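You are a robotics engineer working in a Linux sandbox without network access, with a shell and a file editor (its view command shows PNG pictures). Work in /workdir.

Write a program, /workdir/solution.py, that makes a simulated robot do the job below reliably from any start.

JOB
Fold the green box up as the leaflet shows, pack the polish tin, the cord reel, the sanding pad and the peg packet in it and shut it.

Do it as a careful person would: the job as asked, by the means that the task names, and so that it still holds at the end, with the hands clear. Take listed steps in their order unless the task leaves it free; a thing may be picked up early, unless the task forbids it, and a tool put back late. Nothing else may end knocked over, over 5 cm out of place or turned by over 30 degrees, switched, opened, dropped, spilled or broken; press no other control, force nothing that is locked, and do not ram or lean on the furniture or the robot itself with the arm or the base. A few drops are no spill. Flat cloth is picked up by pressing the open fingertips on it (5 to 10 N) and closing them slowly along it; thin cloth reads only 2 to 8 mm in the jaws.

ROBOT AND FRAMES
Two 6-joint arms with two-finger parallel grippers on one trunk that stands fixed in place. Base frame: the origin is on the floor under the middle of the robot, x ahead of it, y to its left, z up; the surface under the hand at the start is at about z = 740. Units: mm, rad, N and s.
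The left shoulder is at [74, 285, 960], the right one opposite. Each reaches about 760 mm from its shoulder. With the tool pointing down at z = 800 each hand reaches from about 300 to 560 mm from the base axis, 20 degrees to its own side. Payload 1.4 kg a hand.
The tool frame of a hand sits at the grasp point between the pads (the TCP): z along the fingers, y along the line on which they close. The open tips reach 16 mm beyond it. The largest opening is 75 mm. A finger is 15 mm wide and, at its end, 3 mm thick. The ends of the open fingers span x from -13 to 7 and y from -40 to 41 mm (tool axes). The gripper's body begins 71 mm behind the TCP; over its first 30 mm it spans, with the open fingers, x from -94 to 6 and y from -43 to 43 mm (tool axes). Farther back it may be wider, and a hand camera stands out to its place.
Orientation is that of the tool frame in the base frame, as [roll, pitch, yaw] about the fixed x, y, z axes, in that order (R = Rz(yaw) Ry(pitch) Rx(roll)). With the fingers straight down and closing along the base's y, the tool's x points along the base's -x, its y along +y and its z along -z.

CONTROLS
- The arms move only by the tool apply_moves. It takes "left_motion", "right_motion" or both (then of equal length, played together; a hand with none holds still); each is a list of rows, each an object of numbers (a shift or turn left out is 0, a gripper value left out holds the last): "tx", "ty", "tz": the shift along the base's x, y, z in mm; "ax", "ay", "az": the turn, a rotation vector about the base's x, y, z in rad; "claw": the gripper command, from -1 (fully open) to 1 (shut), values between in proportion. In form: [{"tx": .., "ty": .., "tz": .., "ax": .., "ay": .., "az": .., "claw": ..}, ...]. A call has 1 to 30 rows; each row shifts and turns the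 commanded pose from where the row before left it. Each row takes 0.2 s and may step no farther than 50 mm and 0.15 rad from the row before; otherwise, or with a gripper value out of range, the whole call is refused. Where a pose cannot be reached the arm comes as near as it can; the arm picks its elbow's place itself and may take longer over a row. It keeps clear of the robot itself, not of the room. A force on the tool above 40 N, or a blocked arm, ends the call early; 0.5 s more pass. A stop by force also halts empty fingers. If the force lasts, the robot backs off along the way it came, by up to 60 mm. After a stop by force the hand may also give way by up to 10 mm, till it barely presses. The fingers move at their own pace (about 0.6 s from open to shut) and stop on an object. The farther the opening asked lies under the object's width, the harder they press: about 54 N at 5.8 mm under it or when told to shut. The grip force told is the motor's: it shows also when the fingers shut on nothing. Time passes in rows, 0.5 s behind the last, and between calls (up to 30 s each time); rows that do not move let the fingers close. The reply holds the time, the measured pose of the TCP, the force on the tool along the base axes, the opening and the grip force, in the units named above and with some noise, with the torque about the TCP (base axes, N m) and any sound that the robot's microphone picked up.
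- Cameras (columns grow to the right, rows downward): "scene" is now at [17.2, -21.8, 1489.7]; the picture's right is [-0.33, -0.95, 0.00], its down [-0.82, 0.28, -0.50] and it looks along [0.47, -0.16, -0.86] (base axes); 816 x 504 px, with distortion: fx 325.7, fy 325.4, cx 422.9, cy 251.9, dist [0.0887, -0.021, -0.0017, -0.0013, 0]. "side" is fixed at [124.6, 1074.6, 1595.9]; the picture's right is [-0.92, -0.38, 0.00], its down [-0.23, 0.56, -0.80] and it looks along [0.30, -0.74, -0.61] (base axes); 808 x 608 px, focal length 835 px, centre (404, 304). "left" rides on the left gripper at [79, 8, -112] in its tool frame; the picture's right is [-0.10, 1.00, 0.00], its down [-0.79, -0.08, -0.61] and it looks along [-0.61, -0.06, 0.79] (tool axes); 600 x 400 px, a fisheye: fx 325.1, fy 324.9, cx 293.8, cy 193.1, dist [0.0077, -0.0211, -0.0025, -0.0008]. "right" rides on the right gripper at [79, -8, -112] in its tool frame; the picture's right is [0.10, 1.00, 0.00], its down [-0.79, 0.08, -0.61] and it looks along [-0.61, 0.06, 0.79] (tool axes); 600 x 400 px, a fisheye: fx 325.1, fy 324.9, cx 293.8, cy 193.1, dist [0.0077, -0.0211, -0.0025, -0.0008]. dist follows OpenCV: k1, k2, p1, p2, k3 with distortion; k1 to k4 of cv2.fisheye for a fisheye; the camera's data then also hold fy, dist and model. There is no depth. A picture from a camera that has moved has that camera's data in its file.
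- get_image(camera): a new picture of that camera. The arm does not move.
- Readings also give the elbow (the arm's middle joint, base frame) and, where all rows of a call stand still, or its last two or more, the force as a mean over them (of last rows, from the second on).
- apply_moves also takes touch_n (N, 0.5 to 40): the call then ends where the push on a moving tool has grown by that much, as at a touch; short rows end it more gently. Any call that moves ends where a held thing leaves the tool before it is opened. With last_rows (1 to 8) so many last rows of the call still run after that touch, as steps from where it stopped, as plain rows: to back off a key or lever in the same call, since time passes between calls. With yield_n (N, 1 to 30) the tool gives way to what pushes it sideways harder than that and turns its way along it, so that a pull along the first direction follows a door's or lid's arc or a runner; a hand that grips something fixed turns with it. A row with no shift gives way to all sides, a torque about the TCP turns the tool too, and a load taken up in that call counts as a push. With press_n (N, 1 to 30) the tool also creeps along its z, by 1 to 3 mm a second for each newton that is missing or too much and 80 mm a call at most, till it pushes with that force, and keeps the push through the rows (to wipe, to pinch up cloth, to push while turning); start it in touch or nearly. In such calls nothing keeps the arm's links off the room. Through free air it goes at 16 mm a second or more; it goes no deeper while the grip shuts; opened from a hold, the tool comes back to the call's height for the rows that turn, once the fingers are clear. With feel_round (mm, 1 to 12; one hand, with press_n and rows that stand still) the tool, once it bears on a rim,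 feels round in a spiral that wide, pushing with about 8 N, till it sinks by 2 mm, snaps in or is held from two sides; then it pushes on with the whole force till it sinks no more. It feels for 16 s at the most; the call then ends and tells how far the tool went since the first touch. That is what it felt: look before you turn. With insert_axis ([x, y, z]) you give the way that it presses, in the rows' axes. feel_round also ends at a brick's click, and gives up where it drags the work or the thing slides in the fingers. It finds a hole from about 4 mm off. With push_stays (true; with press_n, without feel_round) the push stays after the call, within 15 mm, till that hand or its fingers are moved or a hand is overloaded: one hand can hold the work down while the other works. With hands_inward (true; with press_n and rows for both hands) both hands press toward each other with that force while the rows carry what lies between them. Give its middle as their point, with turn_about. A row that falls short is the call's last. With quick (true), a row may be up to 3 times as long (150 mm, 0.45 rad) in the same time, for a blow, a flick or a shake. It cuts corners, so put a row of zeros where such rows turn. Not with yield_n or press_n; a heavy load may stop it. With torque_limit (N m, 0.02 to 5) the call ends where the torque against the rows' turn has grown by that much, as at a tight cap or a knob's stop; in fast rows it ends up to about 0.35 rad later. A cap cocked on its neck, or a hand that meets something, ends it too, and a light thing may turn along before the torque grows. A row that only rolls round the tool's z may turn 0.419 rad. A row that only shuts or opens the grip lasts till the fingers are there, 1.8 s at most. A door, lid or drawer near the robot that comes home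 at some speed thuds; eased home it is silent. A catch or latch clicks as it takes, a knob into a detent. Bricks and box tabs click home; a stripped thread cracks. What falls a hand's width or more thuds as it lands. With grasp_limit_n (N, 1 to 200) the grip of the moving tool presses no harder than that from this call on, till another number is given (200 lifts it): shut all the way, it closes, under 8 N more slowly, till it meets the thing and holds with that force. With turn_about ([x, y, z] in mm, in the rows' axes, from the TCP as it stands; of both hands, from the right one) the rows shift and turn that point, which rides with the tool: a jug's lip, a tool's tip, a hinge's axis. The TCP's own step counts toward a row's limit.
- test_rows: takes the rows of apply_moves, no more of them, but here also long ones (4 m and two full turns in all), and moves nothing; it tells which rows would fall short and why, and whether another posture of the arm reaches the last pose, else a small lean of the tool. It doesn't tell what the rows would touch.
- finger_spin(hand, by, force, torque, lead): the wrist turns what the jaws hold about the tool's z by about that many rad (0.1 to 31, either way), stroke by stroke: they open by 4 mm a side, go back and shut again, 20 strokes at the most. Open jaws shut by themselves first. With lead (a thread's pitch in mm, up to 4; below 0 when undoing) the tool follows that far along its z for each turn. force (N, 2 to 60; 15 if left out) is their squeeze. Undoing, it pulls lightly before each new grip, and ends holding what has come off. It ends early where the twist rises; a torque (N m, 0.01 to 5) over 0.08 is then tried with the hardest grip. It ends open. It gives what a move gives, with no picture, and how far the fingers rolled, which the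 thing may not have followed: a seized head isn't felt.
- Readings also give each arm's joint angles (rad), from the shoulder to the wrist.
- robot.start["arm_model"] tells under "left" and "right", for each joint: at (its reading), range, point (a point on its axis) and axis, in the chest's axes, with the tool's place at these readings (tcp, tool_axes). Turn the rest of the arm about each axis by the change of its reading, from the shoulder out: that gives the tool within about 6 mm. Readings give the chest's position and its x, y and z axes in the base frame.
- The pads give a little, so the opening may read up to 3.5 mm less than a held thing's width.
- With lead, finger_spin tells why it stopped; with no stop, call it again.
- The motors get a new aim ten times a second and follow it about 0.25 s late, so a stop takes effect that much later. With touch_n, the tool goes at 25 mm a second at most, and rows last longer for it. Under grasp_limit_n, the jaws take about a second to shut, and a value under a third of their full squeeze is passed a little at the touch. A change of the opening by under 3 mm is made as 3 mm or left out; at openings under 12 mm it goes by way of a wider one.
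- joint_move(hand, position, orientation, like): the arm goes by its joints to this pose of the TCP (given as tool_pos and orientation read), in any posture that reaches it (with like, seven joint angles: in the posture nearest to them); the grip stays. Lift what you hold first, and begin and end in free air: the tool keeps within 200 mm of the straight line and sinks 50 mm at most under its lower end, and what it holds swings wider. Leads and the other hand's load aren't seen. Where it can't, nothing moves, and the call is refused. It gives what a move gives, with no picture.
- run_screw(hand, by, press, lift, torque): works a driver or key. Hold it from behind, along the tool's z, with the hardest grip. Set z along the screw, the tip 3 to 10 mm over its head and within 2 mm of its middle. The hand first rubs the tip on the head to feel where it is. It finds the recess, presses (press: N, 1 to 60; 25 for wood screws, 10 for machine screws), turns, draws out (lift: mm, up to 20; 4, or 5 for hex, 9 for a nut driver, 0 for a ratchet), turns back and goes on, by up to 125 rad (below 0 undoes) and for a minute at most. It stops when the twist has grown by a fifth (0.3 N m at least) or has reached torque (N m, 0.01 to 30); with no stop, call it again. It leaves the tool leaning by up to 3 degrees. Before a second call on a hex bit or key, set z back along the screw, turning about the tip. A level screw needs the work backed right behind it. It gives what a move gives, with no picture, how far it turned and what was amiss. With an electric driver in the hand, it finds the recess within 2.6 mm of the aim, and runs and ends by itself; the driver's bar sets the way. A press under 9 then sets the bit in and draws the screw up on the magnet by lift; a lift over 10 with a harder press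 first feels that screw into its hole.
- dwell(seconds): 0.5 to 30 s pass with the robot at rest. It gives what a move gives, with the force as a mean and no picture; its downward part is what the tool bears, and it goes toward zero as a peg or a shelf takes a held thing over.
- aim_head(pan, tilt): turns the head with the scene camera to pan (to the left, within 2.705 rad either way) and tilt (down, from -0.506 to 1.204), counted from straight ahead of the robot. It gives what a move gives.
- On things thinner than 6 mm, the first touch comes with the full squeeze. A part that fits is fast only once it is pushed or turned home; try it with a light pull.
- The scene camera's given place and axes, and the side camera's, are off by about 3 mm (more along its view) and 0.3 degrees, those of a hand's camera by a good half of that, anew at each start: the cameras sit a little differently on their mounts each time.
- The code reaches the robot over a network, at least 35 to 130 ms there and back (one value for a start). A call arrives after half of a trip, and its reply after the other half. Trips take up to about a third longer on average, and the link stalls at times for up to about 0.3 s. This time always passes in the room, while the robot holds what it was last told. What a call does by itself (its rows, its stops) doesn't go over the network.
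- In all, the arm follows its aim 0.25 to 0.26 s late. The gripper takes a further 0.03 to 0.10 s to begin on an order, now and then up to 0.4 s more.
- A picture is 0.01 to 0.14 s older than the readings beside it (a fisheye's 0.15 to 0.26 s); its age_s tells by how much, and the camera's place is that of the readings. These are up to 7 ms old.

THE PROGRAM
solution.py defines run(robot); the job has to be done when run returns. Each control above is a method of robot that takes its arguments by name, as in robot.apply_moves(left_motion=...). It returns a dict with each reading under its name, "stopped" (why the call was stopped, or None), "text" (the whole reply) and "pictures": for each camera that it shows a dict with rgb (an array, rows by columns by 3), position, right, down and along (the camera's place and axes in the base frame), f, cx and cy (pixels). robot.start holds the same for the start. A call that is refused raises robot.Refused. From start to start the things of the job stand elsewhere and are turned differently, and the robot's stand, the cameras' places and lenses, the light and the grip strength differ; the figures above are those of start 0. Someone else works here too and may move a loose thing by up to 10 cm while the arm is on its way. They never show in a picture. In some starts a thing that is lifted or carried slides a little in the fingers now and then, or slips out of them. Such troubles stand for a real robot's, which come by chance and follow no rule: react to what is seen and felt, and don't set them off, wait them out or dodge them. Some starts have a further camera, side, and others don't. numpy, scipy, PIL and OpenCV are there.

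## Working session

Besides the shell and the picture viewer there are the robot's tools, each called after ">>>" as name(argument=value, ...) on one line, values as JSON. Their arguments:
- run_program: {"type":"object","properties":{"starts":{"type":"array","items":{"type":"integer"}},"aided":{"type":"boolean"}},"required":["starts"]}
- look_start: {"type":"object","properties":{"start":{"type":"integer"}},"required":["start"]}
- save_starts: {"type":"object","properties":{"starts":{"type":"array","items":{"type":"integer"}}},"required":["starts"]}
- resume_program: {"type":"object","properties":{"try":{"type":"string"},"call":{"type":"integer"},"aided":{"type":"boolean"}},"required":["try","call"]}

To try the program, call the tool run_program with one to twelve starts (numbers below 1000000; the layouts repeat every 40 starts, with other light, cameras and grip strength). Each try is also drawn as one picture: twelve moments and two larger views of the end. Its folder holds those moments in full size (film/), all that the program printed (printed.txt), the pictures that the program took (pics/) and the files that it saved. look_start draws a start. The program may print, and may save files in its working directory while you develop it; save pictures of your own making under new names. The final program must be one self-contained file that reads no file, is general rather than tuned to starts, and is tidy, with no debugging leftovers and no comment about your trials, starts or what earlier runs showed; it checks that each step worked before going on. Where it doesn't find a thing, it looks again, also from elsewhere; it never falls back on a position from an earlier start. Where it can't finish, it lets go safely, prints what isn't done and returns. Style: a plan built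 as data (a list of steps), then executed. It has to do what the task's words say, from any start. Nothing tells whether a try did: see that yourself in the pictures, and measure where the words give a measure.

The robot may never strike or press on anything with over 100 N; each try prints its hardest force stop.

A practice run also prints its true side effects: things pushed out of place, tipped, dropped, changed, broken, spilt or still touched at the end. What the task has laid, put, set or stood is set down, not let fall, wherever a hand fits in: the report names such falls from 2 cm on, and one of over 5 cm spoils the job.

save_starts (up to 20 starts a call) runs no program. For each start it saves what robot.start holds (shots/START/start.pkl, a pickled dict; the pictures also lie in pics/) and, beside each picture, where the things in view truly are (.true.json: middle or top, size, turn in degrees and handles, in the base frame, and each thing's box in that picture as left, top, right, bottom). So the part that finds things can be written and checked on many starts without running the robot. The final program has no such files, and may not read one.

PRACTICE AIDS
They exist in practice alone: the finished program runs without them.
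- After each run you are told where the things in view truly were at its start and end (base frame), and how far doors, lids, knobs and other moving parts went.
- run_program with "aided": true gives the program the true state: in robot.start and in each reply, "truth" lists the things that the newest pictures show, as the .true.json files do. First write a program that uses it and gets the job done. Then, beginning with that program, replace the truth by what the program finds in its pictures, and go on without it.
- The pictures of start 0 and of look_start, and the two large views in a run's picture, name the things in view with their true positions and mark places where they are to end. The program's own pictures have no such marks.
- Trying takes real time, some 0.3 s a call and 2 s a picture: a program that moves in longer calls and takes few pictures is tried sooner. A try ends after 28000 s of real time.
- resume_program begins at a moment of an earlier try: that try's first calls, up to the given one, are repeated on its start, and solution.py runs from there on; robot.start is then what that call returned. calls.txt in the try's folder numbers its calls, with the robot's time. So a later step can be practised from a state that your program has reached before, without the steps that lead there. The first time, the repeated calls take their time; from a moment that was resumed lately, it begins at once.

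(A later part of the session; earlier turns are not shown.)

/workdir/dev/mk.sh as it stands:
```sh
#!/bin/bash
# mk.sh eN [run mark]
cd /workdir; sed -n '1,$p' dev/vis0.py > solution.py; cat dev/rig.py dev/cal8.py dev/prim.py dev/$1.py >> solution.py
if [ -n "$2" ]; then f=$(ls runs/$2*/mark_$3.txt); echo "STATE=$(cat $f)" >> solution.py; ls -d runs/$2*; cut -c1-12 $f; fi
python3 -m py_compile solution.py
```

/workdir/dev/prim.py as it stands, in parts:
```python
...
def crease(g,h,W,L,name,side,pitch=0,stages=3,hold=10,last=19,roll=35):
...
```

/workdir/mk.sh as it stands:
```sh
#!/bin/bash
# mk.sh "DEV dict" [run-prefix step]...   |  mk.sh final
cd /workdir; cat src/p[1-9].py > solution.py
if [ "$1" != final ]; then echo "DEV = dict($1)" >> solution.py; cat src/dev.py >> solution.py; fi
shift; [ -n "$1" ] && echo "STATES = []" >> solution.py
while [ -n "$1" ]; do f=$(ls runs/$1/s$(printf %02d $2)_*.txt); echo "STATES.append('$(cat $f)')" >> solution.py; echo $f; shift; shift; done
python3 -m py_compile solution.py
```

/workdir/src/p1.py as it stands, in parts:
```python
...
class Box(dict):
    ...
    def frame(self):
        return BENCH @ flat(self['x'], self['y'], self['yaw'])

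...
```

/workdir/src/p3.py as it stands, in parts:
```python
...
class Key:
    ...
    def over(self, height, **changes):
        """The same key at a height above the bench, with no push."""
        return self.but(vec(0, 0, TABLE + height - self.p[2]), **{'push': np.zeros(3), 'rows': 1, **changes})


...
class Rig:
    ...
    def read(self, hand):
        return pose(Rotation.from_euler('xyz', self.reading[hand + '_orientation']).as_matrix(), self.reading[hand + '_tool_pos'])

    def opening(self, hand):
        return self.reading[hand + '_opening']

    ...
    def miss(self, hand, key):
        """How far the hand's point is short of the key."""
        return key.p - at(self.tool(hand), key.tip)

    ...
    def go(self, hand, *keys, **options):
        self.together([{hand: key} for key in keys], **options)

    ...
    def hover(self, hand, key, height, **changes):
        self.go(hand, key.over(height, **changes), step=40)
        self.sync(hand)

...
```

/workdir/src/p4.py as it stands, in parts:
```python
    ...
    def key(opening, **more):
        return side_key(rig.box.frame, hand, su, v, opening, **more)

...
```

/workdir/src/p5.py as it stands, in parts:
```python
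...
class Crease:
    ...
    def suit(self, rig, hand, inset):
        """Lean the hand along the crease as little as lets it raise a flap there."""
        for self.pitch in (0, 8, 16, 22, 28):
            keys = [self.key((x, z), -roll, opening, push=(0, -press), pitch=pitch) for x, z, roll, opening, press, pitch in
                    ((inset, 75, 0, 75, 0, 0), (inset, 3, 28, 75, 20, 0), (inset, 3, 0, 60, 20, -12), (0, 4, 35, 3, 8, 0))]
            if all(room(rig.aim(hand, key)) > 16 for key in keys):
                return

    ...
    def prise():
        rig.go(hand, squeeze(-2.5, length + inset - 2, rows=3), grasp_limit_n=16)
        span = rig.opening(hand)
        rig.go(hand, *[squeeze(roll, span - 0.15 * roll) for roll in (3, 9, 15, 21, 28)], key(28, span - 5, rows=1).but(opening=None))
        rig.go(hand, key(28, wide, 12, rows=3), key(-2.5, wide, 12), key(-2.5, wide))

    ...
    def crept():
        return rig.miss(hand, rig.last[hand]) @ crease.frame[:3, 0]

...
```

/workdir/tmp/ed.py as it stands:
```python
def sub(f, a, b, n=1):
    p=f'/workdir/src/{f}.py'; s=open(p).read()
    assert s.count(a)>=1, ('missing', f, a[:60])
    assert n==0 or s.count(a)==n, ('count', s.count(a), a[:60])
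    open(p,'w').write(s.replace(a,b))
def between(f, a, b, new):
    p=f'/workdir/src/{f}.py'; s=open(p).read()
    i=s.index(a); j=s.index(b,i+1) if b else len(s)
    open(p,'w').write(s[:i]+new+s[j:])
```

```bash
cd /workdir; cat src/p5.py
```

```text
# ---------------------------------------------------------------- ways of folding

class Crease:
    """Keys in the plane square to a crease: x runs from the crease over the panel that stays, and z up."""

    def __init__(self, box, u, v, yaw, spin, pitch=0):
        self.frame, self.spin, self.pitch = box.frame @ flat(u, v, yaw), wrap(spin - yaw), pitch
        self.plane = self.frame[:3, :3] @ np.diag([1., 0, 1]) @ self.frame[:3, :3].T

    def key(self, point, tilt, opening, finger=1, push=(0, 0), pitch=0, **more):
        """A key for the fingertip that is the farther along x (finger 1) or the other (-1); tilt points the hand along x."""
        R = lean(0, tilt, self.spin) @ ry(-self.pitch - pitch)
        more.setdefault('tip', (-3, finger * np.sign(R[0, 1]) * opening / 2, 16))
        return Key(self.frame, (point[0], 0, point[1]), R, opening, (push[0], 0, push[1]), **more)

    def peg(self, outer, inner, **more):
        """A key that puts the two fingertips at two points."""
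        dx, dz = np.subtract(inner, outer)
        return self.key(outer, np.degrees(np.arctan2(dz, dx)), np.hypot(dx, dz), -1, **more)

    def suit(self, rig, hand, inset):
        """Lean the hand along the crease as little as lets it raise a flap there."""
        for self.pitch in (0, 8, 16, 22, 28):
            keys = [self.key((x, z), -roll, opening, push=(0, -press), pitch=pitch) for x, z, roll, opening, press, pitch in
                    ((inset, 75, 0, 75, 0, 0), (inset, 3, 28, 75, 20, 0), (inset, 3, 0, 60, 20, -12), (0, 4, 35, 3, 8, 0))]
            if all(room(rig.aim(hand, key)) > 16 for key in keys):
                return

    def centre_on(self, rig, hand):
        """Shift the plane's origin to the card that the hand has pinched."""
        x, y, _ = at(inv(self.frame) @ rig.tool(hand), TIP)
        self.frame = self.frame @ flat(x, y)


def stand_by(rig, *hands):
    """Take hands to the ends of the box, from where their cameras see it."""
    for hand in hands:
        rig.lift(hand)
        spin = 0.85 * INWARD[hand]
        key = Key(BENCH, (rig.box['x'] - 40, rig.box['y'] + (390 if hand == LEFT else -250), 130), lean(spin, 10, spin), 75)
        if norm(key.p - rig.last[hand].p) > 15:
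            rig.go(hand, key, key.but(rows=2), step=40)


def inspect(rig, *scans):
    stand_by(rig, *HANDS)
    rig.track(*HANDS, scans=scans)


def hold_down(rig, hand, v):
    """Pin the box to the bench with the fingertips."""
    key = Key(rig.box.frame, (0, v, 3), facing(hand, 35), 20, tip=HEEL)
    rig.hover(hand, key, 85)
    rig.go(hand, key.over(10), key.but(rows=2), key.but(push=vec(0, 0, -15), rows=3))


def hold_side(rig, hand, su, angle, v):
    """Pinch a standing side, hold it at an angle and press it on the bench; gives the keys that let it go."""
    def key(opening, *how, **more):
        return side_key(rig.box.frame, hand, su, v, opening, *how, **more)

    take_side(rig, hand, su, v)
    rig.go(hand, key(3, 90, 15, rows=3, grip=True), key(3, angle, 15, rows=4, grip=True))
    return [key(3, 90, 15, rows=2, grip=True), key(3, rows=3, grip=True), key(40, rows=4), key(40).back(120)]


def pinch_up(rig, hand, crease, length, inset):
    """Raise a flat flap: one fingertip pins the card inside the crease, the other works the flap up from its edge."""
    def key(roll, opening, press=18, x=inset, **more):
        return crease.key((x, 3), -roll, opening, push=(0, -press), **more)

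    def squeeze(roll, span, **more):
        return key(roll, span, **more).but(opening=span - 7)

    def prise():
        rig.go(hand, squeeze(-2.5, length + inset - 2, rows=3), grasp_limit_n=16)
        span = rig.opening(hand)
        rig.go(hand, *[squeeze(roll, span - 0.15 * roll) for roll in (3, 9, 15, 21, 28)], key(28, span - 5, rows=1).but(opening=None))
        rig.go(hand, key(28, wide, 12, rows=3), key(-2.5, wide, 12), key(-2.5, wide))

    def rock_shut():
        rig.go(hand, key(-2.5, wide - 14, rows=3, grip=True), grasp_limit_n=18)
        for i in range(10):
            span = rig.opening(hand)
            if span < 5 or (i > 2 and span > length + inset - 8) or (span > 35 and crept() > 13):
                break
            rig.go(hand, key(-2.5, max(3, span - 8), x=inset * min(1, span / 50), pitch=12 * (-1) ** i, rows=4, grip=True))

    def crept():
        return rig.miss(hand, rig.last[hand]) @ crease.frame[:3, 0]

    wide = min(75, length + inset + 8)
    crease.suit(rig, hand, inset)
    rig.hover(hand, key(-2.5, wide), 75)
    rig.go(hand, key(-2.5, wide).over(8), key(-2.5, wide, 0, rows=2), key(-2.5, wide, rows=3))
    prise()
    for _ in range(5):
        prise()
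        rock_shut()
        if rig.opening(hand) < 15:
            break
        rig.go(hand, key(-2.5, wide, rows=3), key(-2.5, wide, 0, rows=3), key(-2.5, wide).over(6), key(-2.5, wide, rows=4))
    if not 1.2 < rig.opening(hand) < 15:
        raise Trouble('the flap has not come up')
    crease.centre_on(rig, hand)


def break_crease(rig, hand, crease, roll):
    """Bend a pinched flap beyond upright, so that it keeps standing."""
    rig.go(hand, crease.key((0, 3), 0, 14, push=(0, -8), rows=4), crease.key((0, 3), 0, 2.8, push=(0, -8), rows=4, grip=True), grasp_limit_n=200)
    rig.go(hand, crease.key((0, 4), -roll, 2.8, push=(0, -8), rows=6, grip=True))
    rig.wait(3)
    rig.go(hand, crease.key((0, 4), 0, 2.8, push=(0, -5), rows=4, grip=True))


def raise_flap(rig, hand, name, crease, length, inset):
    """Make a flap that lies flat stand up on its own."""
    pinch_up(rig, hand, crease, length, inset)
    break_crease(rig, hand, crease, 30)
    rig.go(hand, crease.key((0, 3), 0, 40, push=(0, -3), rows=4), crease.key((0, 75), 0, 40))
    rig.expect({name: 65})


def sweep(rig, hand, crease, tilt, radius, rest, angles, presses=(), brace=0):
    """Push a standing flap far over with the shut fingers, since it springs back by over a third."""
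    def key(angle, force=0, off=4.5, **more):
        normal = vec(sin(angle), cos(angle))
        point = vec(-radius * cos(angle), HALF + radius * sin(angle)) - off * normal
        return crease.key((point[0], max(point[1], 7)), brace * ramp(angle, 70, 130), 0, push=force * normal, pitch=tilt, **more)

    def spring(angle):
        return max(0, 220 * np.radians(angle - max(60, 0.58 * angle)) / radius)

    reached, bias = min(40, rest - 24), 0
    rig.hover(hand, key(reached, off=10), 95)
    rig.go(hand, key(reached, off=10))
    for angle in angles:
        keys = [key(a, spring(a)) for a in np.linspace(reached, angle, 5)[1:]]
        bias, reached = rig.servo(hand, keys, bias, passes=1, mask=crease.plane, gain=1, step=8), angle
    for angle, force in presses:
        pressing = key(angle, force, rows=4).but(bias * (1, 1, 0))
        with suppress(Stopped):
            rig.go(hand, pressing, pressing, step=8, retries=0)
    rig.wait(3)
    rig.go(hand, *[key(a, 0.4 * spring(a)) for a in np.linspace(reached + 5 * len(presses) - 5, 58, 6)], key(58).over(95), step=12)


def swing_ear(rig, hand, name, su, sv, top):
    """Push an ear of a held side in, far enough that it springs back to square."""
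    def key(angle, off=7, force=0):
        T = rig.box.but({SIDE[su]: 86, name: angle}).panels()[name]
        point = at(inv(rig.box.frame) @ T, (su * 103.5, sv * 123.3, -off))
        return Key(rig.box.frame, point, facing(hand, 35), 0).but(push=T[:3, 2] * (force, force, 0))

    reached, bias = max(-80, min(rig.box[name] - 36, 60)), 0
    rig.hover(hand, key(reached), 100)
    rig.go(hand, key(reached))
    for angle in (a for a in (40, 100, top - 20, top) if a > reached):
        keys = [key(a, force=1.5) for a in np.linspace(reached, angle, 6)[1:]]
        bias, reached = rig.servo(hand, keys, bias, passes=1 + (angle == top), step=10), angle
    rig.wait(4)
    rig.go(hand, key(120), key(95, 9), key(75, 12), key(75, 12).over(100), step=15)


# ---------------------------------------------------------------- the leaflet's steps

def side_crease(rig, su, v, hand):
    return Crease(rig.box, su * 86.5, v, 90 + 90 * su, INWARD[hand])


def raise_side(rig, su):
    name = SIDE[su]
    inspect(rig, (name, 0, 100))
    if rig.box[name] < 35:
        place_box(rig, 156 if su == NEAR else 0)
        raise_flap(rig, LEFT, name, side_crease(rig, su, 40, LEFT), 48, 20)
        inspect(rig, (name, 0, 100))
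    if rig.box[name] < 35:
        raise Trouble(f'the {name} is not up')


def set_side(rig, su):
    name, ears = SIDE[su], (FRONT_EAR[su], BACK_EAR[su])
    for harder in (0, 3):
        place_box(rig)
        hold_down(rig, LEFT, 58)
        rig.track(RIGHT)
        sweep(rig, RIGHT, side_crease(rig, su, -28, RIGHT), 30, 36, rig.box[name], (100, 118, 132), ((142, 10), (150, 16), (155, 22 + harder)), 18 * (su == FAR))
        rig.expect({name: 94, **dict.fromkeys(ears, -42)})
        inspect(rig, (name, 60, 105), *[(ear, -60, 10) for ear in ears])
        if rig.box[name] > 86:
            return
    raise Trouble(f'the {name} does not stay upright')


def fold_ear(rig, su, sv):
    name, top, least = (BACK_EAR[su], 165, 88) if sv > 0 else (FRONT_EAR[su], 154, 76)
    hand, holder = (LEFT, RIGHT) if sv > 0 else (RIGHT, LEFT)
    for further in (0, 6):
        place_box(rig)
        release = hold_side(rig, holder, su, 85, -55 if sv > 0 else 35)
        rig.track(hand)
        swing_ear(rig, hand, name, su, sv, top + further)
        stand_by(rig, hand)
        rig.go(holder, *release)
        rig.expect({SIDE[su]: 90, name: least + 8})
        inspect(rig, (name, -60, 115))
        if rig.box[name] > least:
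            return
    raise Trouble(f'the {name} does not stay in')


def raise_front(rig):
    """Crease the inner wall, and draw the front wall up by it."""
    def key(angle, roll, force=0):
        x, z = 48.1 * vec(-cos(angle), sin(angle)) + 6.8 * vec(-cos(angle + 10), sin(angle + 10))
        return front.key((x + HALF, z + 3.4), -roll, 2.8, push=(force * sin(angle), force * cos(angle)), rows=3, grip=True)

    if rig.box['front wall'] < 18:
        inner = Crease(rig.box, 0, -141.4, 90, 0)
        pinch_up(rig, RIGHT, inner, 47, 21)
        break_crease(rig, RIGHT, inner, 35)
        rig.expect({'inner wall': 84, 'wall top': 6})
        rig.track(LEFT)
        release = hold_side(rig, LEFT, NEAR, 90, 35)
        rig.track()
        front = Crease(rig.box, 0, -86.5, 90, 0)
        rig.go(RIGHT, key(20, 0, 3), key(40, 5, 3), key(60, 12, 3), key(75, 18, 3))
        rig.wait(2)
        rig.go(RIGHT, key(60, 12), key(40, 8), front.key((-26, 39), -8, 30, rows=3), front.key((-16, 105), -8, 30))
        stand_by(rig, RIGHT)
        rig.go(LEFT, *release)
        rig.expect({'front wall': 36, 'inner wall': 56})
        inspect(rig, ('front wall', 0, 70), ('inner wall', 0, 90))
    if rig.box['front wall'] < 18 or rig.box['inner wall'] < 30:
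        raise Trouble('the front wall is not up')


def front_crease(rig):
    return Crease(rig.box, min(0, 345 - rig.box['x']), -86.5, 90, 0)


def roll_front(rig):
    """Stand the front wall against the ears and roll the inner wall over them, with the fingers as a peg."""
    release = hold_side(rig, LEFT, NEAR, 90, 35)
    rig.track(RIGHT)
    front = front_crease(rig)
    across = np.eye(3) - np.outer(front.frame[:3, 0], front.frame[:3, 0])
    rig.hover(RIGHT, front.key((-95, 20), 55, 46, -1), 100)
    rig.go(RIGHT, front.key((-85, 20), 55, 46, -1), front.key((-45, 24), 55, 46, -1))
    bias = rig.servo(RIGHT, [front.key((-1, 30), 55, 46, -1, (5, 0))], mask=across, step=8)
    for height, inner, push, pitch in ((30, (30, 56), (5, -3), 5), (28, (32, 42), (4, -4), 12),
                                       (24, (28, 30), (3, -4), 20), (22, (19, 22), (2, -4), 28)):
        bias = rig.servo(RIGHT, [front.peg((-1, height), inner, push=push, pitch=pitch)], bias, mask=across, limit=10, step=8)
    rig.go(RIGHT, front.key((-1, 20), 0, 9, -1, (0, -8), 28, rows=5, grip=True), grasp_limit_n=20)
    rig.go(LEFT, *release)
    rig.expect({'front wall': 91, 'wall top': 57, 'inner wall': 122, FRONT_EAR[NEAR]: 90, FRONT_EAR[FAR]: 90})
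    if not 6 < rig.opening(RIGHT) < 24:
        raise Trouble('the inner wall has not rolled over')


def lock_front(rig):
    """With a fingertip on the floor as a stop for the inner wall, press on the wall's top till the tabs click."""
    def stop(v, z, push=(0, 0, 0), **more):
        return Key(frame, (20, v + 86.5, z), lean(-90, 42), 0, push, **more)

    def press(z, force=0, rows=4):
        return front.key((3, z), 10, 0, push=(0.1 * force, -force), rows=rows)

    roll_front(rig)
    rig.track()
    front, heard = front_crease(rig), len(rig.sounds)
    frame = front.frame @ flat(0, 0, -90)
    rig.go(LEFT, stop(110, 120), stop(40, 90), stop(-55, 20), step=30)
    rig.sync(LEFT)
    rig.go(LEFT, stop(-65, 10), stop(-73, 10, (0, -2.5, 0), rows=4), stop(-73, 6, (0, -2.5, -4), rows=3), stop(-73, 6, (0, -2, -15), rows=3))
    front.centre_on(rig, RIGHT)
    rig.go(RIGHT, *[front.key((0, z), 0, 28, pitch=28, tip=TIP, rows=rows) for z, rows in ((20, 4), (70, 1))])
    rig.go(RIGHT, press(70, rows=5))
    rig.sync(RIGHT)
    rig.servo(RIGHT, [press(60, rows=3)])
    for z, force in ((54, 5), (53, 12), (52, 20), (51, 28), (50, 34)):
        if force < 30 or len(rig.sounds) < heard + 2:
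            rig.go(RIGHT, press(z, force))
    rig.go(RIGHT, press(54, rows=5), front.key((-25, 110), 10, 0))
    rig.go(LEFT, stop(-72, 7, rows=3), stop(-40, 40), stop(0, 100))
    rig.expect({'front wall': 90, 'wall top': 90, 'inner wall': 90})
    inspect(rig, ('front wall', 30, 95))
    if len(rig.sounds) < heard + 2 or rig.box['front wall'] < 80:
        raise Trouble('the tabs have not clicked')


def wing_crease(rig, su, v):
    return Crease(rig.box, su * 82, v, 90 + 90 * su, INWARD[LEFT])


def raise_lid_flap(rig, name):
    if rig.box[name] < 35:
        place_box(rig, 146 if name == WING[NEAR] else 0)
        crease = Crease(rig.box, 0, 297.5, -90, 0) if name == 'tuck' else wing_crease(rig, NEAR if name == WING[NEAR] else FAR, 230)
        raise_flap(rig, LEFT, name, crease, 40, 24)
        inspect(rig, (name, 0, 100))
    if rig.box[name] < 35:
        raise Trouble(f'the {name} is not up')


def set_wing(rig, su):
    name = WING[su]
    for top in (164, 171):
        place_box(rig)
        hold_down(rig, RIGHT, 152)
        rig.track(LEFT)
        sweep(rig, LEFT, wing_crease(rig, su, 250), 25, 30, rig.box[name], (top - 60, top - 40, top - 20, top, top, top))
        rig.expect({name: 95})
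        inspect(rig, (name, 60, 115))
        if rig.box[name] > 87:
            return
    raise Trouble(f'the {name} does not stay upright')


# ---------------------------------------------------------------- packing and shutting

PLACES = {'polish tin': (38, -30), 'sanding pad': (32, 36), 'peg packet': (-32, -36), 'cord reel': (-40, 30)}


def pack(rig, name):
    for _ in range(4):
        find_things(rig)
        rig.track()
        if name not in rig.things:
            raise Trouble(f'the {name} is not found')
        grasp = close_in(rig, name, [rig.box.frame @ pose(np.eye(3), (*PLACES[name], 2 * HALF))], (20, 26, 15))
        if grasp:
            carry(rig, name, grasp, 74)
            rig.packed.add(name)
            return
        set_aside(rig, name, [rig.box.frame])
    raise Trouble(f'the {name} cannot be taken')


def on_lid(wall, lid, length, off=0):
    """A point of the lid in the back crease's plane, for the slopes of the back wall and the lid."""
    return vec(-48 * cos(wall) - length * cos(lid) - off * sin(lid), HALF + 48 * sin(wall) + length * sin(lid) - off * cos(lid))


def raise_lid(rig):
    """Draw the lid and the back wall up by the tuck, so that a hand can get behind them."""
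    def key(angle, tilt, opening=3, depth=8, dx=0, **more):
        point = on_lid(angle, angle, 163) + depth * vec(sin(tilt), cos(tilt)) + (dx, 0)
        return back.key(point, -tilt, opening, tip=(3, 0, 16), **more)

    back = Crease(rig.box, 15, 86.5, -90, 0, 38)
    rig.hover(LEFT, key(0, 0, 44, dx=-8), 90)
    rig.go(LEFT, key(0, 0, 44, dx=-6), key(0, 0, 14, dx=-2, rows=3), key(0, 0, rows=5, grip=True), grasp_limit_n=200)
    if not 1 < rig.opening(LEFT) < 5:
        raise Trouble('the tuck is not in the fingers')
    rig.go(LEFT, *[key(angle, max(0, 0.88 * angle - 30), grip=True) for angle in (10, 20, 30, 40, 50, 60, 70, 78)], step=15)
    rig.wait(2)
    rig.go(LEFT, key(65, 30, grip=True), key(55, 22, grip=True), key(45, 15, grip=True), key(45, 15, 40, rows=4), key(45, 15, 40, 60), step=15)
    rig.expect({'back wall': 24})


def push_lid_over(rig):
    """From behind, push the back wall upright and the lid over the box, and hold them so."""
    def key(wall, lid, length, tilt, opening, force, **more):
        return back.key(on_lid(wall, lid, length, 3), tilt, opening, push=(force * sin(lid), force * cos(lid)), **more)

    back = Crease(rig.box, 0, 86.5, -90, 0)
    rig.go(LEFT, *[back.key(point, tilt, 0, pitch=25) for point, tilt in (((-230, 250), 20), ((-270, 120), 58), ((-250, 55), 58))], step=30)
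    rig.sync(LEFT)
    rig.go(LEFT, back.key((-170, 55), 58, 0))
    slopes = ((38, 40), (45, 50), (61, 65), (68, 75), (78, 85), (85, 95))
    rig.go(LEFT, *[key(wall, lid, 145, 58, 0, 0.5) for wall, lid in slopes], step=15)
    rig.go(LEFT, key(88, 95, 90, 55, 0, 1), key(90, 95, 55, 55, 0, 1.5), key(90, 95, 55, 55, 60, 1.5, rows=5), step=15)
    pegs = [back.peg((-4, 32), on_lid(90, lid, 55, 1.5), push=(2.5 * sin(lid), 2.5 * cos(lid)), rows=3) for lid in (140, 150, 158)]
    rig.go(LEFT, *[key(90, lid, 55, 55, 60, 2.5, rows=3) for lid in (110, 125)], *pegs, step=8)
    rig.expect({'back wall': 91, 'lid': 65})


def shut_lid(rig):
    def key(x, z, push=(0, 0), opening=30, rows=3):
        return back.key((x, z), -58, opening, push=push, rows=rows)

    back = Crease(rig.box, 0, 86.5, -90, 0)
    rig.hover(RIGHT, back.key((200, 25), -50, 0), 80)
    rig.go(RIGHT, back.key((190, 25), -50, 0), back.key((176, 25), -50, 0, rows=3))
    raise_lid(rig)
    push_lid_over(rig)
    rig.go(RIGHT, back.key((190, 25), -50, 0), key(225, 70, rows=1), key(215, 135, rows=1))
    rig.track(RIGHT, scans=[('lid', 40, 95), ('tuck', 40, 100)])
    back = Crease(rig.box, 0, 86.5, -90, 0)
    rig.go(RIGHT, key(187, 123))
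    rig.sync(RIGHT)
    rig.go(RIGHT, key(170, 102), key(164, 94, (-2, -1)), key(157, 84, (-5, -1)), key(159, 68, (-5, -1)), key(160.5, 56, (-5, -1)), step=8)
    rig.go(RIGHT, key(160, 56, (-3, -3), 23, 4), key(161, 56, (-2, -4), 16, 4), step=8)
    rig.go(RIGHT, key(175, 64, opening=16), key(190, 100, opening=16), back.key((150, 100), -20, 0))
    rig.go(RIGHT, back.key((148, 65), -20, 0), back.key((148, 54), -20, 0, push=(0, -2), rows=3), step=8)
    rig.wait(3)
    rig.go(RIGHT, back.key((160, 120), -20, 0))
    hold = rig.last[LEFT].but(push=np.zeros(3), rows=1)
    rig.go(LEFT, *[hold.but(back.frame[:3, :3] @ step) for step in ((-20, 0, 20), (-50, 0, 70))])
    rig.expect({'back wall': 88, 'lid': 92, 'tuck': 88})
    inspect(rig, ('lid', 40, 100))
    if rig.box['back wall'] + rig.box['lid'] < 174:
        raise Trouble('the lid is not shut')
```

```bash
cd /workdir; cat src/p2.py; cat tmp/lib.py; nproc
```

```text
# ---------------------------------------------------------------- pictures

def camera_pose(picture):
    u, _, v = np.linalg.svd(np.array([picture['right'], picture['down'], picture['along']]).T)
    return pose(u @ v, picture['position'])


class View:
    """A picture, the pose of its camera and the balls that cover the robot in it."""

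    def __init__(self, picture, T, balls):
        self.picture, self.T, self.balls = picture, T, list(zip(at(inv(T), balls[:, :3]), balls[:, 3]))
        self.rgb = cv2.GaussianBlur(picture['rgb'].astype(np.float32), (0, 0), 0.6)
        self.excess = self.rgb[..., 1] - self.rgb[..., 0]
        self.hue = self.excess / (self.rgb[..., 1] + self.rgb[..., 0] + 20)
        self.green = ramp(self.hue, 0, 0.15)

    @property
    def eye(self):
        return self.T[:3, 3]

    def pixels(self, points, T=None):
        p, (x, y, z) = self.picture, np.moveaxis(at(inv(self.T if T is None else T), points), -1, 0)
        d = p.get('dist', [0] * 5)
        if p.get('model') == 'fisheye':
            r = np.hypot(x, y) + 1e-9
            t = np.arctan2(r, z)
            k = t * np.polyval([d[3], d[2], d[1], d[0], 1], t * t) / r
            a, b, out = x * k, y * k, t > 1.05
        else:
            x, y = x / np.maximum(z, 1e-3), y / np.maximum(z, 1e-3)
            r2 = x * x + y * y
            k = np.polyval([d[4], d[1], d[0], 1], r2)
            a, b = x * k + 2 * d[2] * x * y + d[3] * (r2 + 2 * x * x), y * k + d[2] * (r2 + 2 * y * y) + 2 * d[3] * x * y
            out = r2 > 2.2
        return np.where(out[..., None], -1e4, np.stack([p['f'] * a + p['cx'], p.get('fy', p['f']) * b + p['cy']], -1))

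    def shows(self, points):
        """Which points lie in the picture and are not behind the robot."""
        px, rays = self.pixels(points), at(inv(self.T), points)
        shown = ((px > 4) & (px < np.array(self.rgb.shape[1::-1]) - 5)).all(-1)
        far = norm(rays, axis=-1)
        for offset, radius in self.balls:
            along = np.clip(rays @ offset / far, 0, far)
            shown &= offset @ offset - 2 * along * (rays @ offset) / far + along ** 2 > radius ** 2
        return shown

    @staticmethod
    def sample(image, px):
        return map_coordinates(image, np.moveaxis(px, -1, 0)[::-1], order=1, mode='nearest')


class Map:
    """A view spread out on a level plane: rows run along x, columns along y."""

    def __init__(self, view, x, y, z, cell):
        self.view, self.origin, self.z, self.cell = view, vec(x[0], y[0]), z, cell
        X, Y = np.meshgrid(np.arange(*x, cell), np.arange(*y, cell), indexing='ij')
        self.points = np.stack([X, Y, np.full(X.shape, TABLE + z)], -1)
        self.px = view.pixels(self.points).astype(np.float32)
        self.shown = view.shows(self.points)

    def spread(self, image):
        return cv2.remap(image, self.px[..., 0], self.px[..., 1], cv2.INTER_LINEAR)

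    def cast(self, points):
        """Where points appear on the plane."""
        eye = self.view.eye
        return (eye + (points - eye) * ((TABLE + self.z - eye[2]) / (points[:, 2] - eye[2]))[:, None])[:, :2]

    def paint(self, shapes, origin=None, size=None):
        origin = self.origin if origin is None else origin
        mask = np.zeros(self.shown.shape if size is None else (size, size), np.uint8)
        for shape in shapes:
            cells = np.round((shape[:, :2] - origin)[:, ::-1] / self.cell * 16).astype(np.int32)
            cv2.fillConvexPoly(mask, cv2.convexHull(cells), 1, shift=4)
        return mask

    def match(self, signs, shapes, middle, reach, border):
        """Slide the shapes over a map of +1 (like them) and -1 (unlike): the best fit, -1 to 1, and its place."""
        n = int(reach / self.cell)
        inside = self.paint(shapes, middle - n * self.cell, 2 * n + 1)
        ring = cv2.dilate(inside, disc(border / self.cell)) - inside
        template = (inside / inside.sum() - ring / ring.sum()).astype(np.float32) / 2
        score = cv2.filter2D(signs.astype(np.float32), -1, template, borderType=cv2.BORDER_CONSTANT)
        best = np.unravel_index(score.argmax(), score.shape)
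        return score[best], self.points[best][:2]


def disc(radius):
    return cv2.getStructuringElement(cv2.MORPH_ELLIPSE, (2 * int(radius) + 1,) * 2)


# ---------------------------------------------------------------- seeing the box

def visible_edges(view, box, only=None):
    """Points on the box where green meets something else: a step to the bench, or a cut edge's brown stripe."""
    keep = np.isin(RIM_PANEL, [NAMES.index(name) for name in only or NAMES])
    index, point, normal, cut = RIM_PANEL[keep], RIM_POINT[keep], RIM_NORMAL[keep], RIM_CUT[keep]
    P = box.place(index, point)
    out, up = box.place(index, point + normal) - P, box.place(index, point + (0, 0, 1)) - P
    sight = view.eye - P
    pixel = norm(sight, axis=1)[:, None] / view.picture['f']
    face = np.sign(np.sum(up * sight, 1))[:, None]
    across = np.cross(np.cross(out, up), sight)
    across *= np.sign(np.sum(across * out, 1))[:, None] / (norm(across, axis=1)[:, None] + 1e-9)
    width = np.maximum(-2 * HALF * np.sum(face * up * across, 1), 0)[:, None] * cut[:, None]
    corner = P + face * up * HALF
    inner = box.hit(view.eye, corner - 2.5 * pixel * across)
    outer = box.hit(view.eye, corner + (width + 2.5 * pixel) * across)
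    clear = (box.hit(view.eye, P) > -12) & (np.minimum(inner, outer) > -25) & view.shows(P)
    clear &= view.shows(P + 6 * pixel * across)
    step = np.isfinite(inner) & np.isinf(outer)
    stripe = np.isfinite(inner) & np.isfinite(outer) & (width[:, 0] > 0.6 * pixel[:, 0]) & (outer > 12)
    keep = clear & (step | stripe)
    point = point + np.where(step[:, None], face * vec(0, 0, HALF), 0)
    way = view.pixels(P + across) - view.pixels(P)
    return index[keep], point[keep], (way / (norm(way, axis=1)[:, None] + 1e-9))[keep], stripe[keep], (width / pixel)[keep, 0]


def edge_strength(view, px, way, stripe, width, shifts):
    """How much the picture looks like each edge, when that is shifted across itself by some pixels."""
    def hue(offset):
        spots = px[:, None] + way[:, None] * (shifts + offset)[..., None]
        along = way[:, None, ::-1] * (1, -1)
        return np.mean([view.sample(view.hue, spots + t * along) for t in (-1, 0, 1)], 0)
    half = np.where(stripe, width / 2 + 1.5, 1.5)[:, None]
    inside, middle, outside = hue(-half), hue(0 * half), hue(half)
    beside = np.minimum(inside, outside)
    dip = (beside - middle) / np.minimum(0.04 * width, 0.15).clip(0.03)[:, None] * ramp(beside, 0.05, 0.12)
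    return np.where(stripe[:, None], np.minimum(dip, 1.5), ramp(inside, 0, 0.15) - ramp(outside, 0, 0.15))


def find_edges(view, box, reach):
    """The box's edges as panel, point on it, direction across it, and the pixel where each is seen."""
    index, point, way, stripe, width = visible_edges(view, box)
    px, shifts = view.pixels(box.place(index, point)), np.arange(-reach, reach + .1, .5)
    strength = edge_strength(view, px, way, stripe, width, shifts)
    best = np.argmax(strength * (1 - 0.4 * np.abs(shifts) / reach), 1)
    found = strength[np.arange(len(best)), best] > 0.35
    px = px + way * shifts[best][:, None]
    fine = np.arange(-3, 3.1, .5)
    profile = view.sample(view.excess, px[:, None] + way[:, None] * fine[:, None])
    high, low = profile[:, :2].mean(1, keepdims=True), profile[:, -2:].mean(1, keepdims=True)
    level = np.clip((profile - low) / np.maximum(high - low, 5), -.2, 1.2)
    dip = np.maximum(np.minimum(high, low) - profile, 0) + 1e-6
    px = px + way * np.where(stripe, dip @ fine / dip.sum(1), level.sum(1) / 2 - 3.25)[:, None]
    return index[found], point[found], way[found], px[found], len(found)


def settle(residuals, x, prior, scale):
    """Robust Gauss-Newton steps on residuals in pixels, with a prior round zero; also gives the information."""
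    for _ in range(3):
        r = residuals(x)
        J = np.array([(residuals(x + 0.05 * e) - r) / 0.05 for e in np.eye(len(x))]).T
        weight = 1 / (1 + (r / scale) ** 2)
        information = (J.T * weight) @ J + np.diag(prior ** -2.)
        x = x - np.linalg.solve(information, J.T @ (weight * r) + x * prior ** -2.)
    return x, information


def fit_box(views, box, spread, reaches=(6, 3, 2)):
    """Fit the values named in spread to the edges; gives the box, each value's error and the share of edges found."""
    names, x = list(spread), np.zeros(len(spread))

    def moved(x):
        return box.but({name: box[name] + d for name, d in zip(names, x)})

    for reach in reaches:
        scales = [max(1, 300 / norm(view.eye - box.frame[:3, 3])) for view in views]
        seen = [find_edges(view, moved(x), reach * k) for view, k in zip(views, scales)]

        def residuals(x):
            return np.concatenate([np.sum((view.pixels(moved(x).place(index, point)) - px) * way, 1) / k
                                   for view, k, (index, point, way, px, _) in zip(views, scales, seen)])
        x, information = settle(residuals, x, vec(*spread.values()), reach / 4)
    share = np.sum(np.abs(residuals(x)) < 1) / max(30, sum(edges[-1] for edges in seen))
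    return moved(x), dict(zip(names, np.sqrt(np.diag(inv(information))))), share


def family(name):
    return [name] + [grandchild for child in NAMES if PANELS[child].parent == name for grandchild in family(child)]


def scan_fold(views, box, name, angles):
    """The angle, of those given, at which a panel's edges are best borne out by the pictures."""
    scores = []
    for angle in angles:
        trial, score = box.but({name: angle}), 0
        for view in views:
            index, point, way, stripe, width = visible_edges(view, trial, family(name))
            strength = edge_strength(view, view.pixels(trial.place(index, point)), way, stripe, width, vec(-1, 0, 1))
            score += np.sum(np.clip(strength.max(1), 0, 0.8) - 0.3)
        scores.append(score)
    return float(angles[np.argmax(scores)])


def search_box(view, box, yaws):
    """Look for the box, folded as it is, all over the bench."""
    top = Map(view, (40, 900), (-550, 800), HALF, 4)
    signs, best = (2 * top.spread(view.green) - 1) * top.shown, (-1, box)
    for yaw in yaws:
        trial = box.but({'yaw': yaw})
        score, (x, y) = top.match(signs, list(map(top.cast, trial.outlines())), vec(box['x'], box['y']), 380, 24)
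        if score > best[0]:
            best = score, trial.but({'x': x, 'y': y})
    return best


def fit_camera(view, box, rough):
    """The camera's pose from the blank's outline, its information, and the share of edges found."""
    if rough:
        grid = vec(*[(u, v, HALF) for u in range(-220, 221, 12) for v in range(-270, 421, 12)])
        points = at(box.frame, grid)
        points = points[view.shows(points)]
        inside, start = np.isfinite(box.hit(view.eye, points)) - .5, view.T

        def overlap(d):
            px = view.pixels(points, nudged(start, np.r_[0, 0, 0, d]))
            return (view.sample(view.green, px) - .5) @ inside
        best = np.zeros(3)
        for size in (14, 5):
            best = max((best + size * (vec(*d) - 2) for d in np.ndindex(5, 5, 5)), key=overlap)
        view.T = nudged(start, np.r_[0, 0, 0, best])
    start, x = view.T, np.zeros(6)
    for reach in (24, 12, 6, 3):
        index, point, way, px, expected = find_edges(view, box, reach)
        P = box.place(index, point)

        def residuals(x):
            return np.sum((view.pixels(P, nudged(start, x)) - px) * way, 1)
        x, information = settle(residuals, x, np.full(6, 15.), reach / 5)
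        view.T = nudged(start, x)
    return view.T, information, np.sum(np.abs(residuals(x)) < 1) / max(60, expected)


# ---------------------------------------------------------------- seeing the bench and the things

def bench_colours(view, box):
    """The colours seen in a ring round the box."""
    top = Map(view, (box['x'] - 420, box['x'] + 420), (box['y'] - 420, box['y'] + 420), 0, 8)
    covered = top.paint(map(top.cast, box.outlines()))
    ring = cv2.dilate(covered, disc(9)) > cv2.dilate(covered, disc(2))
    colours = top.spread(view.rgb)[ring & top.shown]
    return colours[(colours[:, 0] > colours[:, 2] * 1.03) & (colours[:, 0] < colours[:, 1] * 1.3)]


def tints(top, bench):
    """Lightness, redness and yellowness on a map, as logarithms of ratios to the bench's colour."""
    r, g, b = np.moveaxis(np.log((top.spread(top.view.rgb) + 6) / (bench + 6)), -1, 0).astype(np.float32)
    return g, r - g, g - b


def likeness(name, top, bench, box):
    """How much each cell of a map looks like the thing, from 0 to 1."""
    light, red, yellow = tints(top, bench)
    if name == 'cord reel':
        return ramp(red, 0.2, 0.5)
    if name == 'polish tin':
        return ramp(yellow, 0.05, 0.16) * ramp(red, 0.32, 0.22) * ramp(red, -0.2, -0.1)
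    if name == 'sanding pad':
        return ramp(yellow, -0.06, -0.15) * ramp(light, 0.15, -0.05) * ramp(red, -0.3, -0.2)
    stripe = ramp(red, -0.12, -0.25) * (1 - cv2.dilate(top.paint(map(top.cast, box.outlines())), disc(3)))
    return np.maximum(ramp(yellow, -0.02, -0.07) * ramp(light, -0.3, -0.1) * ramp(red, -0.3, -0.15), stripe)


def search_thing(name, top, signs):
    """The best place for a thing whose top lies in the map's plane: fit, x, y, yaw."""
    depth = 0 if name == 'cord reel' else THINGS[name][2]

    def best_of(yaws, middle, depth):
        results = []
        for yaw in [0] if is_round(name) else yaws:
            outline = footprint(name, *middle, yaw) + (0, 0, TABLE + top.z)
            score, place = top.match(signs, [top.cast(np.r_[outline, outline - (0, 0, depth)])], middle, 90, 8)
            results.append((score, *place, yaw))
        return max(results)

    rough = best_of(range(0, 180, 15), top.points[..., :2].mean((0, 1)), 0)
    return vec(*best_of(rough[3] + np.arange(-15, 16, 3), vec(*rough[1:3]), depth))


class Bench:
    """The bench's near edge, and how far each spot on it is from the big things that stand there."""

    def __init__(self, view, bench, box):
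        top = Map(view, (60, 900), (-700, 800), 0, 4)
        self.origin, self.cell = top.origin, top.cell
        light, red, yellow = tints(top, bench)
        bare = ramp(np.hypot(red, yellow), 0.075, 0.035) * ramp(light, -0.6, -0.35)
        open_view = top.shown & (cv2.dilate(top.paint(map(top.cast, box.outlines())), disc(3)) == 0)
        x, y = top.points[..., 0], top.points[..., 1]

        def step(line):
            beyond, near = x - line[0] - line[1] * y, open_view & (np.abs(y) < 420)
            return np.sum(bare[near & (beyond > 0) & (beyond < 40)]) - 2 * np.sum(bare[near & (beyond < 0) & (beyond > -24)])
        self.line = max(((x0, slope) for x0 in np.arange(100, box['x'] - 40, 4) for slope in np.arange(-.06, .07, .02)), key=step)
        taken = (open_view & (x > self.edge(y) + 12) & (bare < 0.4)).astype(np.uint8)
        taken = cv2.morphologyEx(cv2.morphologyEx(taken, cv2.MORPH_CLOSE, disc(1)), cv2.MORPH_OPEN, disc(2))
        fixed = cv2.morphologyEx(taken, cv2.MORPH_OPEN, disc(11))
        for _ in range(14):
            fixed = cv2.dilate(fixed, disc(1)) & taken
        outside, inside = (np.minimum(cv2.distanceTransform(mask, cv2.DIST_L2, 3), 200) for mask in (1 - fixed, fixed))
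        self.free = (outside - inside) * top.cell

    def edge(self, y):
        return self.line[0] + self.line[1] * y

    def clearance(self, points):
        cells = (np.asarray(points)[..., :2] - self.origin) / self.cell
        values = map_coordinates(self.free, np.moveaxis(cells, -1, 0).reshape(2, -1), order=1, mode='nearest')
        return values.reshape(cells.shape[:-1])
import sys,pickle,glob,os,base64,zlib,numpy as np
from PIL import Image
src=''.join(open(f'src/p{i}.py').read() for i in (1,2,3,4,5,9)); exec(src)
np.set_printoptions(precision=1, suppress=True, linewidth=220, formatter={'float': lambda x: f'{x:.1f}', 'int': str})
def unplain(o):
    if isinstance(o, tuple) and len(o) == 2 and isinstance(o[0], str) and o[0].startswith('@'):
        if o[0] == '@Box': return Box(o[1])
        x = object.__new__(globals()[o[0][1:]]); vars(x).update(unplain(o[1])); return x
    if isinstance(o, dict): return {k: unplain(v) for k, v in o.items()}
    if isinstance(o, list): return [unplain(v) for v in o]
    return o
def load_rig(run,step):
    st=pickle.loads(zlib.decompress(base64.b64decode(open(glob.glob(f'runs/{run}/s{step:02d}_*.txt')[0]).read())))
    rig=object.__new__(Rig); vars(rig).update(unplain(st['rig'])); rig.reading=st['reading']; return rig
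_c={}
def files(run):
    if run not in _c:
        import json
        idx={}
        for j in glob.glob(f'runs/{run}/pics/*.json'):
            if 'true' in j: continue
            idx.setdefault(j.split('_')[-1][:-5],[]).append(j[:-5]+'.png')
        out={}
        for cam,l in idx.items():
            l.sort(key=lambda f:int(os.path.basename(f).split('_')[0])); vs=sorted(glob.glob(f'runs/{run}/v*_{cam}.pkl'))
            for v,p in zip(vs[::-1],l[::-1]): out[int(os.path.basename(v)[1:5])]=(v,p,cam)
        _c[run]=dict(sorted(out.items()))
    return _c[run]
def load_view(run,n):
    v,p,cam=files(run)[n]; d=pickle.load(open(v,'rb')); d['picture']['rgb']=np.array(Image.open(p).convert('RGB')); d['cam']=cam; d['file']=p
    return View(d['picture'],d['T'],d['balls']),d
2
```

```bash
cd /workdir; cat > /tmp/e.py <<'EOF'
exec(open('tmp/ed.py').read())
between('p5','    def rock_shut():','    if not 1.2 < rig.opening(hand) < 15:','''    def crept():
        return rig.miss(hand, rig.last[hand]) @ crease.frame[:3, 0] > inset + 1

    def rock_shut():
        rig.go(hand, key(-2.5, wide - 14, rows=3, grip=True), grasp_limit_n=18)
        spans = [rig.opening(hand)]
        while spans[-1] > 5 and (len(spans) < 4 or spans[-1] < spans[-4] - 1.2) and not (spans[-1] > 35 and crept()):
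            span, pitch = spans[-1], 12 * (-1) ** len(spans)
            rig.go(hand, key(-2.5, max(3, span - 8), x=inset * min(1, span / 50), pitch=pitch, rows=4, grip=True))
            spans.append(rig.opening(hand))

    wide = min(75, length + inset + 8)
    crease.suit(rig, hand, inset)
    rig.hover(hand, key(-2.5, wide), 75)
    rig.go(hand, key(-2.5, wide).over(8), key(-2.5, wide, 0, rows=2), key(-2.5, wide, rows=3))
    prise()
    for _ in range(5):
        prise()
        rock_shut()
        if rig.opening(hand) < 15:
            break
        if crept():
            rig.go(hand, key(-2.5, wide, rows=3), key(-2.5, wide, 0, rows=3), key(-2.5, wide).over(6))
        rig.go(hand, key(-2.5, wide, rows=4))
''')
EOF
python3 /tmp/e.py; ./mk.sh "save=1,cheat=1,tries=1,only=1,peek=('roll the',),cam='scene',holder=1" 068_start8 14; cat runs/068_start8/calls.txt | tail -3; ls runs/068_start8/s1*
```

```text
runs/068_start8/s14_388.txt
404 676.8 s apply_moves
405 677.8 s apply_moves
406 679.0 s apply_moves
runs/068_start8/s10_282.txt
runs/068_start8/s11_304.txt
runs/068_start8/s12_326.txt
runs/068_start8/s13_348.txt
runs/068_start8/s14_388.txt
```

>>> resume_program(try="068_start8", call=388, aided=true)

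```text
start 8: the program ran to its end; ended at 711 s after 62 calls; force stops 0; side effects: none; picture: runs/072_start8/film.png
truly, at the start (base frame, mm): green box middle [384.0, -27.0, 741.0], turned 3.0 degrees; polish tin middle [382.0, -286.0, 750.0], turned 178.0 degrees; green box inside top [384.0, -25.0, 743.0], turned 3.0 degrees; cord reel middle [547.0, -278.0, 751.0], turned 79.0 degrees; sanding pad middle [291.0, -368.0, 750.0], turned -25.0 degrees; peg packet middle [245.0, -227.0, 750.0], turned 78.0 degrees; green box left side middle [274.0, -32.0, 741.0], turned to 0.0 degrees (shut 90.0, open 0.0); green box left back ear middle [269.0, 78.0, 741.0], turned to 0.0 degrees (shut 90.0, open 0.0); green box left front ear middle [280.0, -145.0, 741.0], turned to -0.0 degrees (shut 90.0, open 0.0); green box back wall middle [379.0, 84.0, 741.0], turned to -0.0 degrees (shut 90.0, open 0.0); green box front wall middle [390.0, -138.0, 741.0], turned to -0.0 degrees (shut 90.0, open 0.0); green box wall top middle [391.0, -165.0, 741.0], turned to -0.0 degrees (shut 90.0, open 0.0); green box left lid wing middle [273.0, 187.0, 741.0], turned to 0.0 degrees (shut 90.0, open 0.0); green box inner wall middle [393.0, -192.0, 741.0], turned to 0.0 degrees (shut 90.0, open 0.0); green box right side middle [495.0, -21.0, 741.0], turned to 0.0 degrees (shut 90.0, open 0.0); green box lid middle [374.0, 189.0, 741.0], turned to 0.0 degrees (shut 90.0, open 0.0)
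truly, at the end (base frame, mm): green box middle [367.0, 7.0, 742.0], turned 0.0 degrees; polish tin middle [424.0, -453.0, 750.0], turned 179.0 degrees; green box inside top [367.0, 8.0, 743.0], turned 0.0 degrees; cord reel middle [516.0, -333.0, 751.0], turned 80.0 degrees; sanding pad middle [291.0, -368.0, 750.0], turned -25.0 degrees; peg packet middle [424.0, -363.0, 750.0], turned 0.0 degrees; green box wall top middle [367.0, -109.0, 783.0], turned to 35.5 degrees (shut 90.0, open 0.0); green box lid flap middle [366.0, 324.0, 742.0], turned to 0.0 degrees (shut 90.0, open 0.0); green box inner wall middle [367.0, -87.0, 795.0], turned to 71.1 degrees (shut 90.0, open 0.0); green box front wall middle [367.0, -95.0, 761.0], turned to 52.2 degrees (shut 90.0, open 0.0); green box left front ear middle [310.0, -78.0, 765.0], turned to 87.6 degrees (shut 90.0, open 0.0); green box right front ear middle [424.0, -77.0, 765.0], turned to 88.0 degrees (shut 90.0, open 0.0); green box lid middle [366.0, 223.0, 741.0], turned to 0.0 degrees (shut 90.0, open 0.0); green box left lid wing middle [266.0, 226.0, 742.0], turned to 0.1 degrees (shut 90.0, open 0.0); green box right lid wing middle [467.0, 226.0, 742.0], turned to 0.3 degrees (shut 90.0, open 0.0); green box left side middle [281.0, 7.0, 766.0], turned to 90.3 degrees (shut 90.0, open 0.0)
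truly, parts that move: green box left side turns from 90 (shut) to 0 (open) degrees: 0 at the start, 0 to 160 on the way, 90.3 at the end; green box left back ear turns from 90 (shut) to 0 (open) degrees: 0 at the start, -75.7 to 158.2 on the way, 92 at the end; green box left front ear turns from 90 (shut) to 0 (open) degrees: -0 at the start, -75.7 to 149.2 on the way, 87.6 at the end; green box back wall turns from 90 (shut) to 0 (open) degrees: -0 at the start, -1.3 to 1.1 on the way, -0 at the end; green box front wall turns from 90 (shut) to 0 (open) degrees: -0 at the start, -0.4 to 90.7 on the way, 52.2 at the end; green box wall top turns from 90 (shut) to 0 (open) degrees: -0 at the start, -0 to 68.8 on the way, 35.5 at the end; green box left lid wing turns from 90 (shut) to 0 (open) degrees: 0 at the start, 0 to 0.2 on the way, 0.1 at the end; green box inner wall turns from 90 (shut) to 0 (open) degrees: 0 at the start, -1.3 to 128 on the way, 71.1 at the end
```

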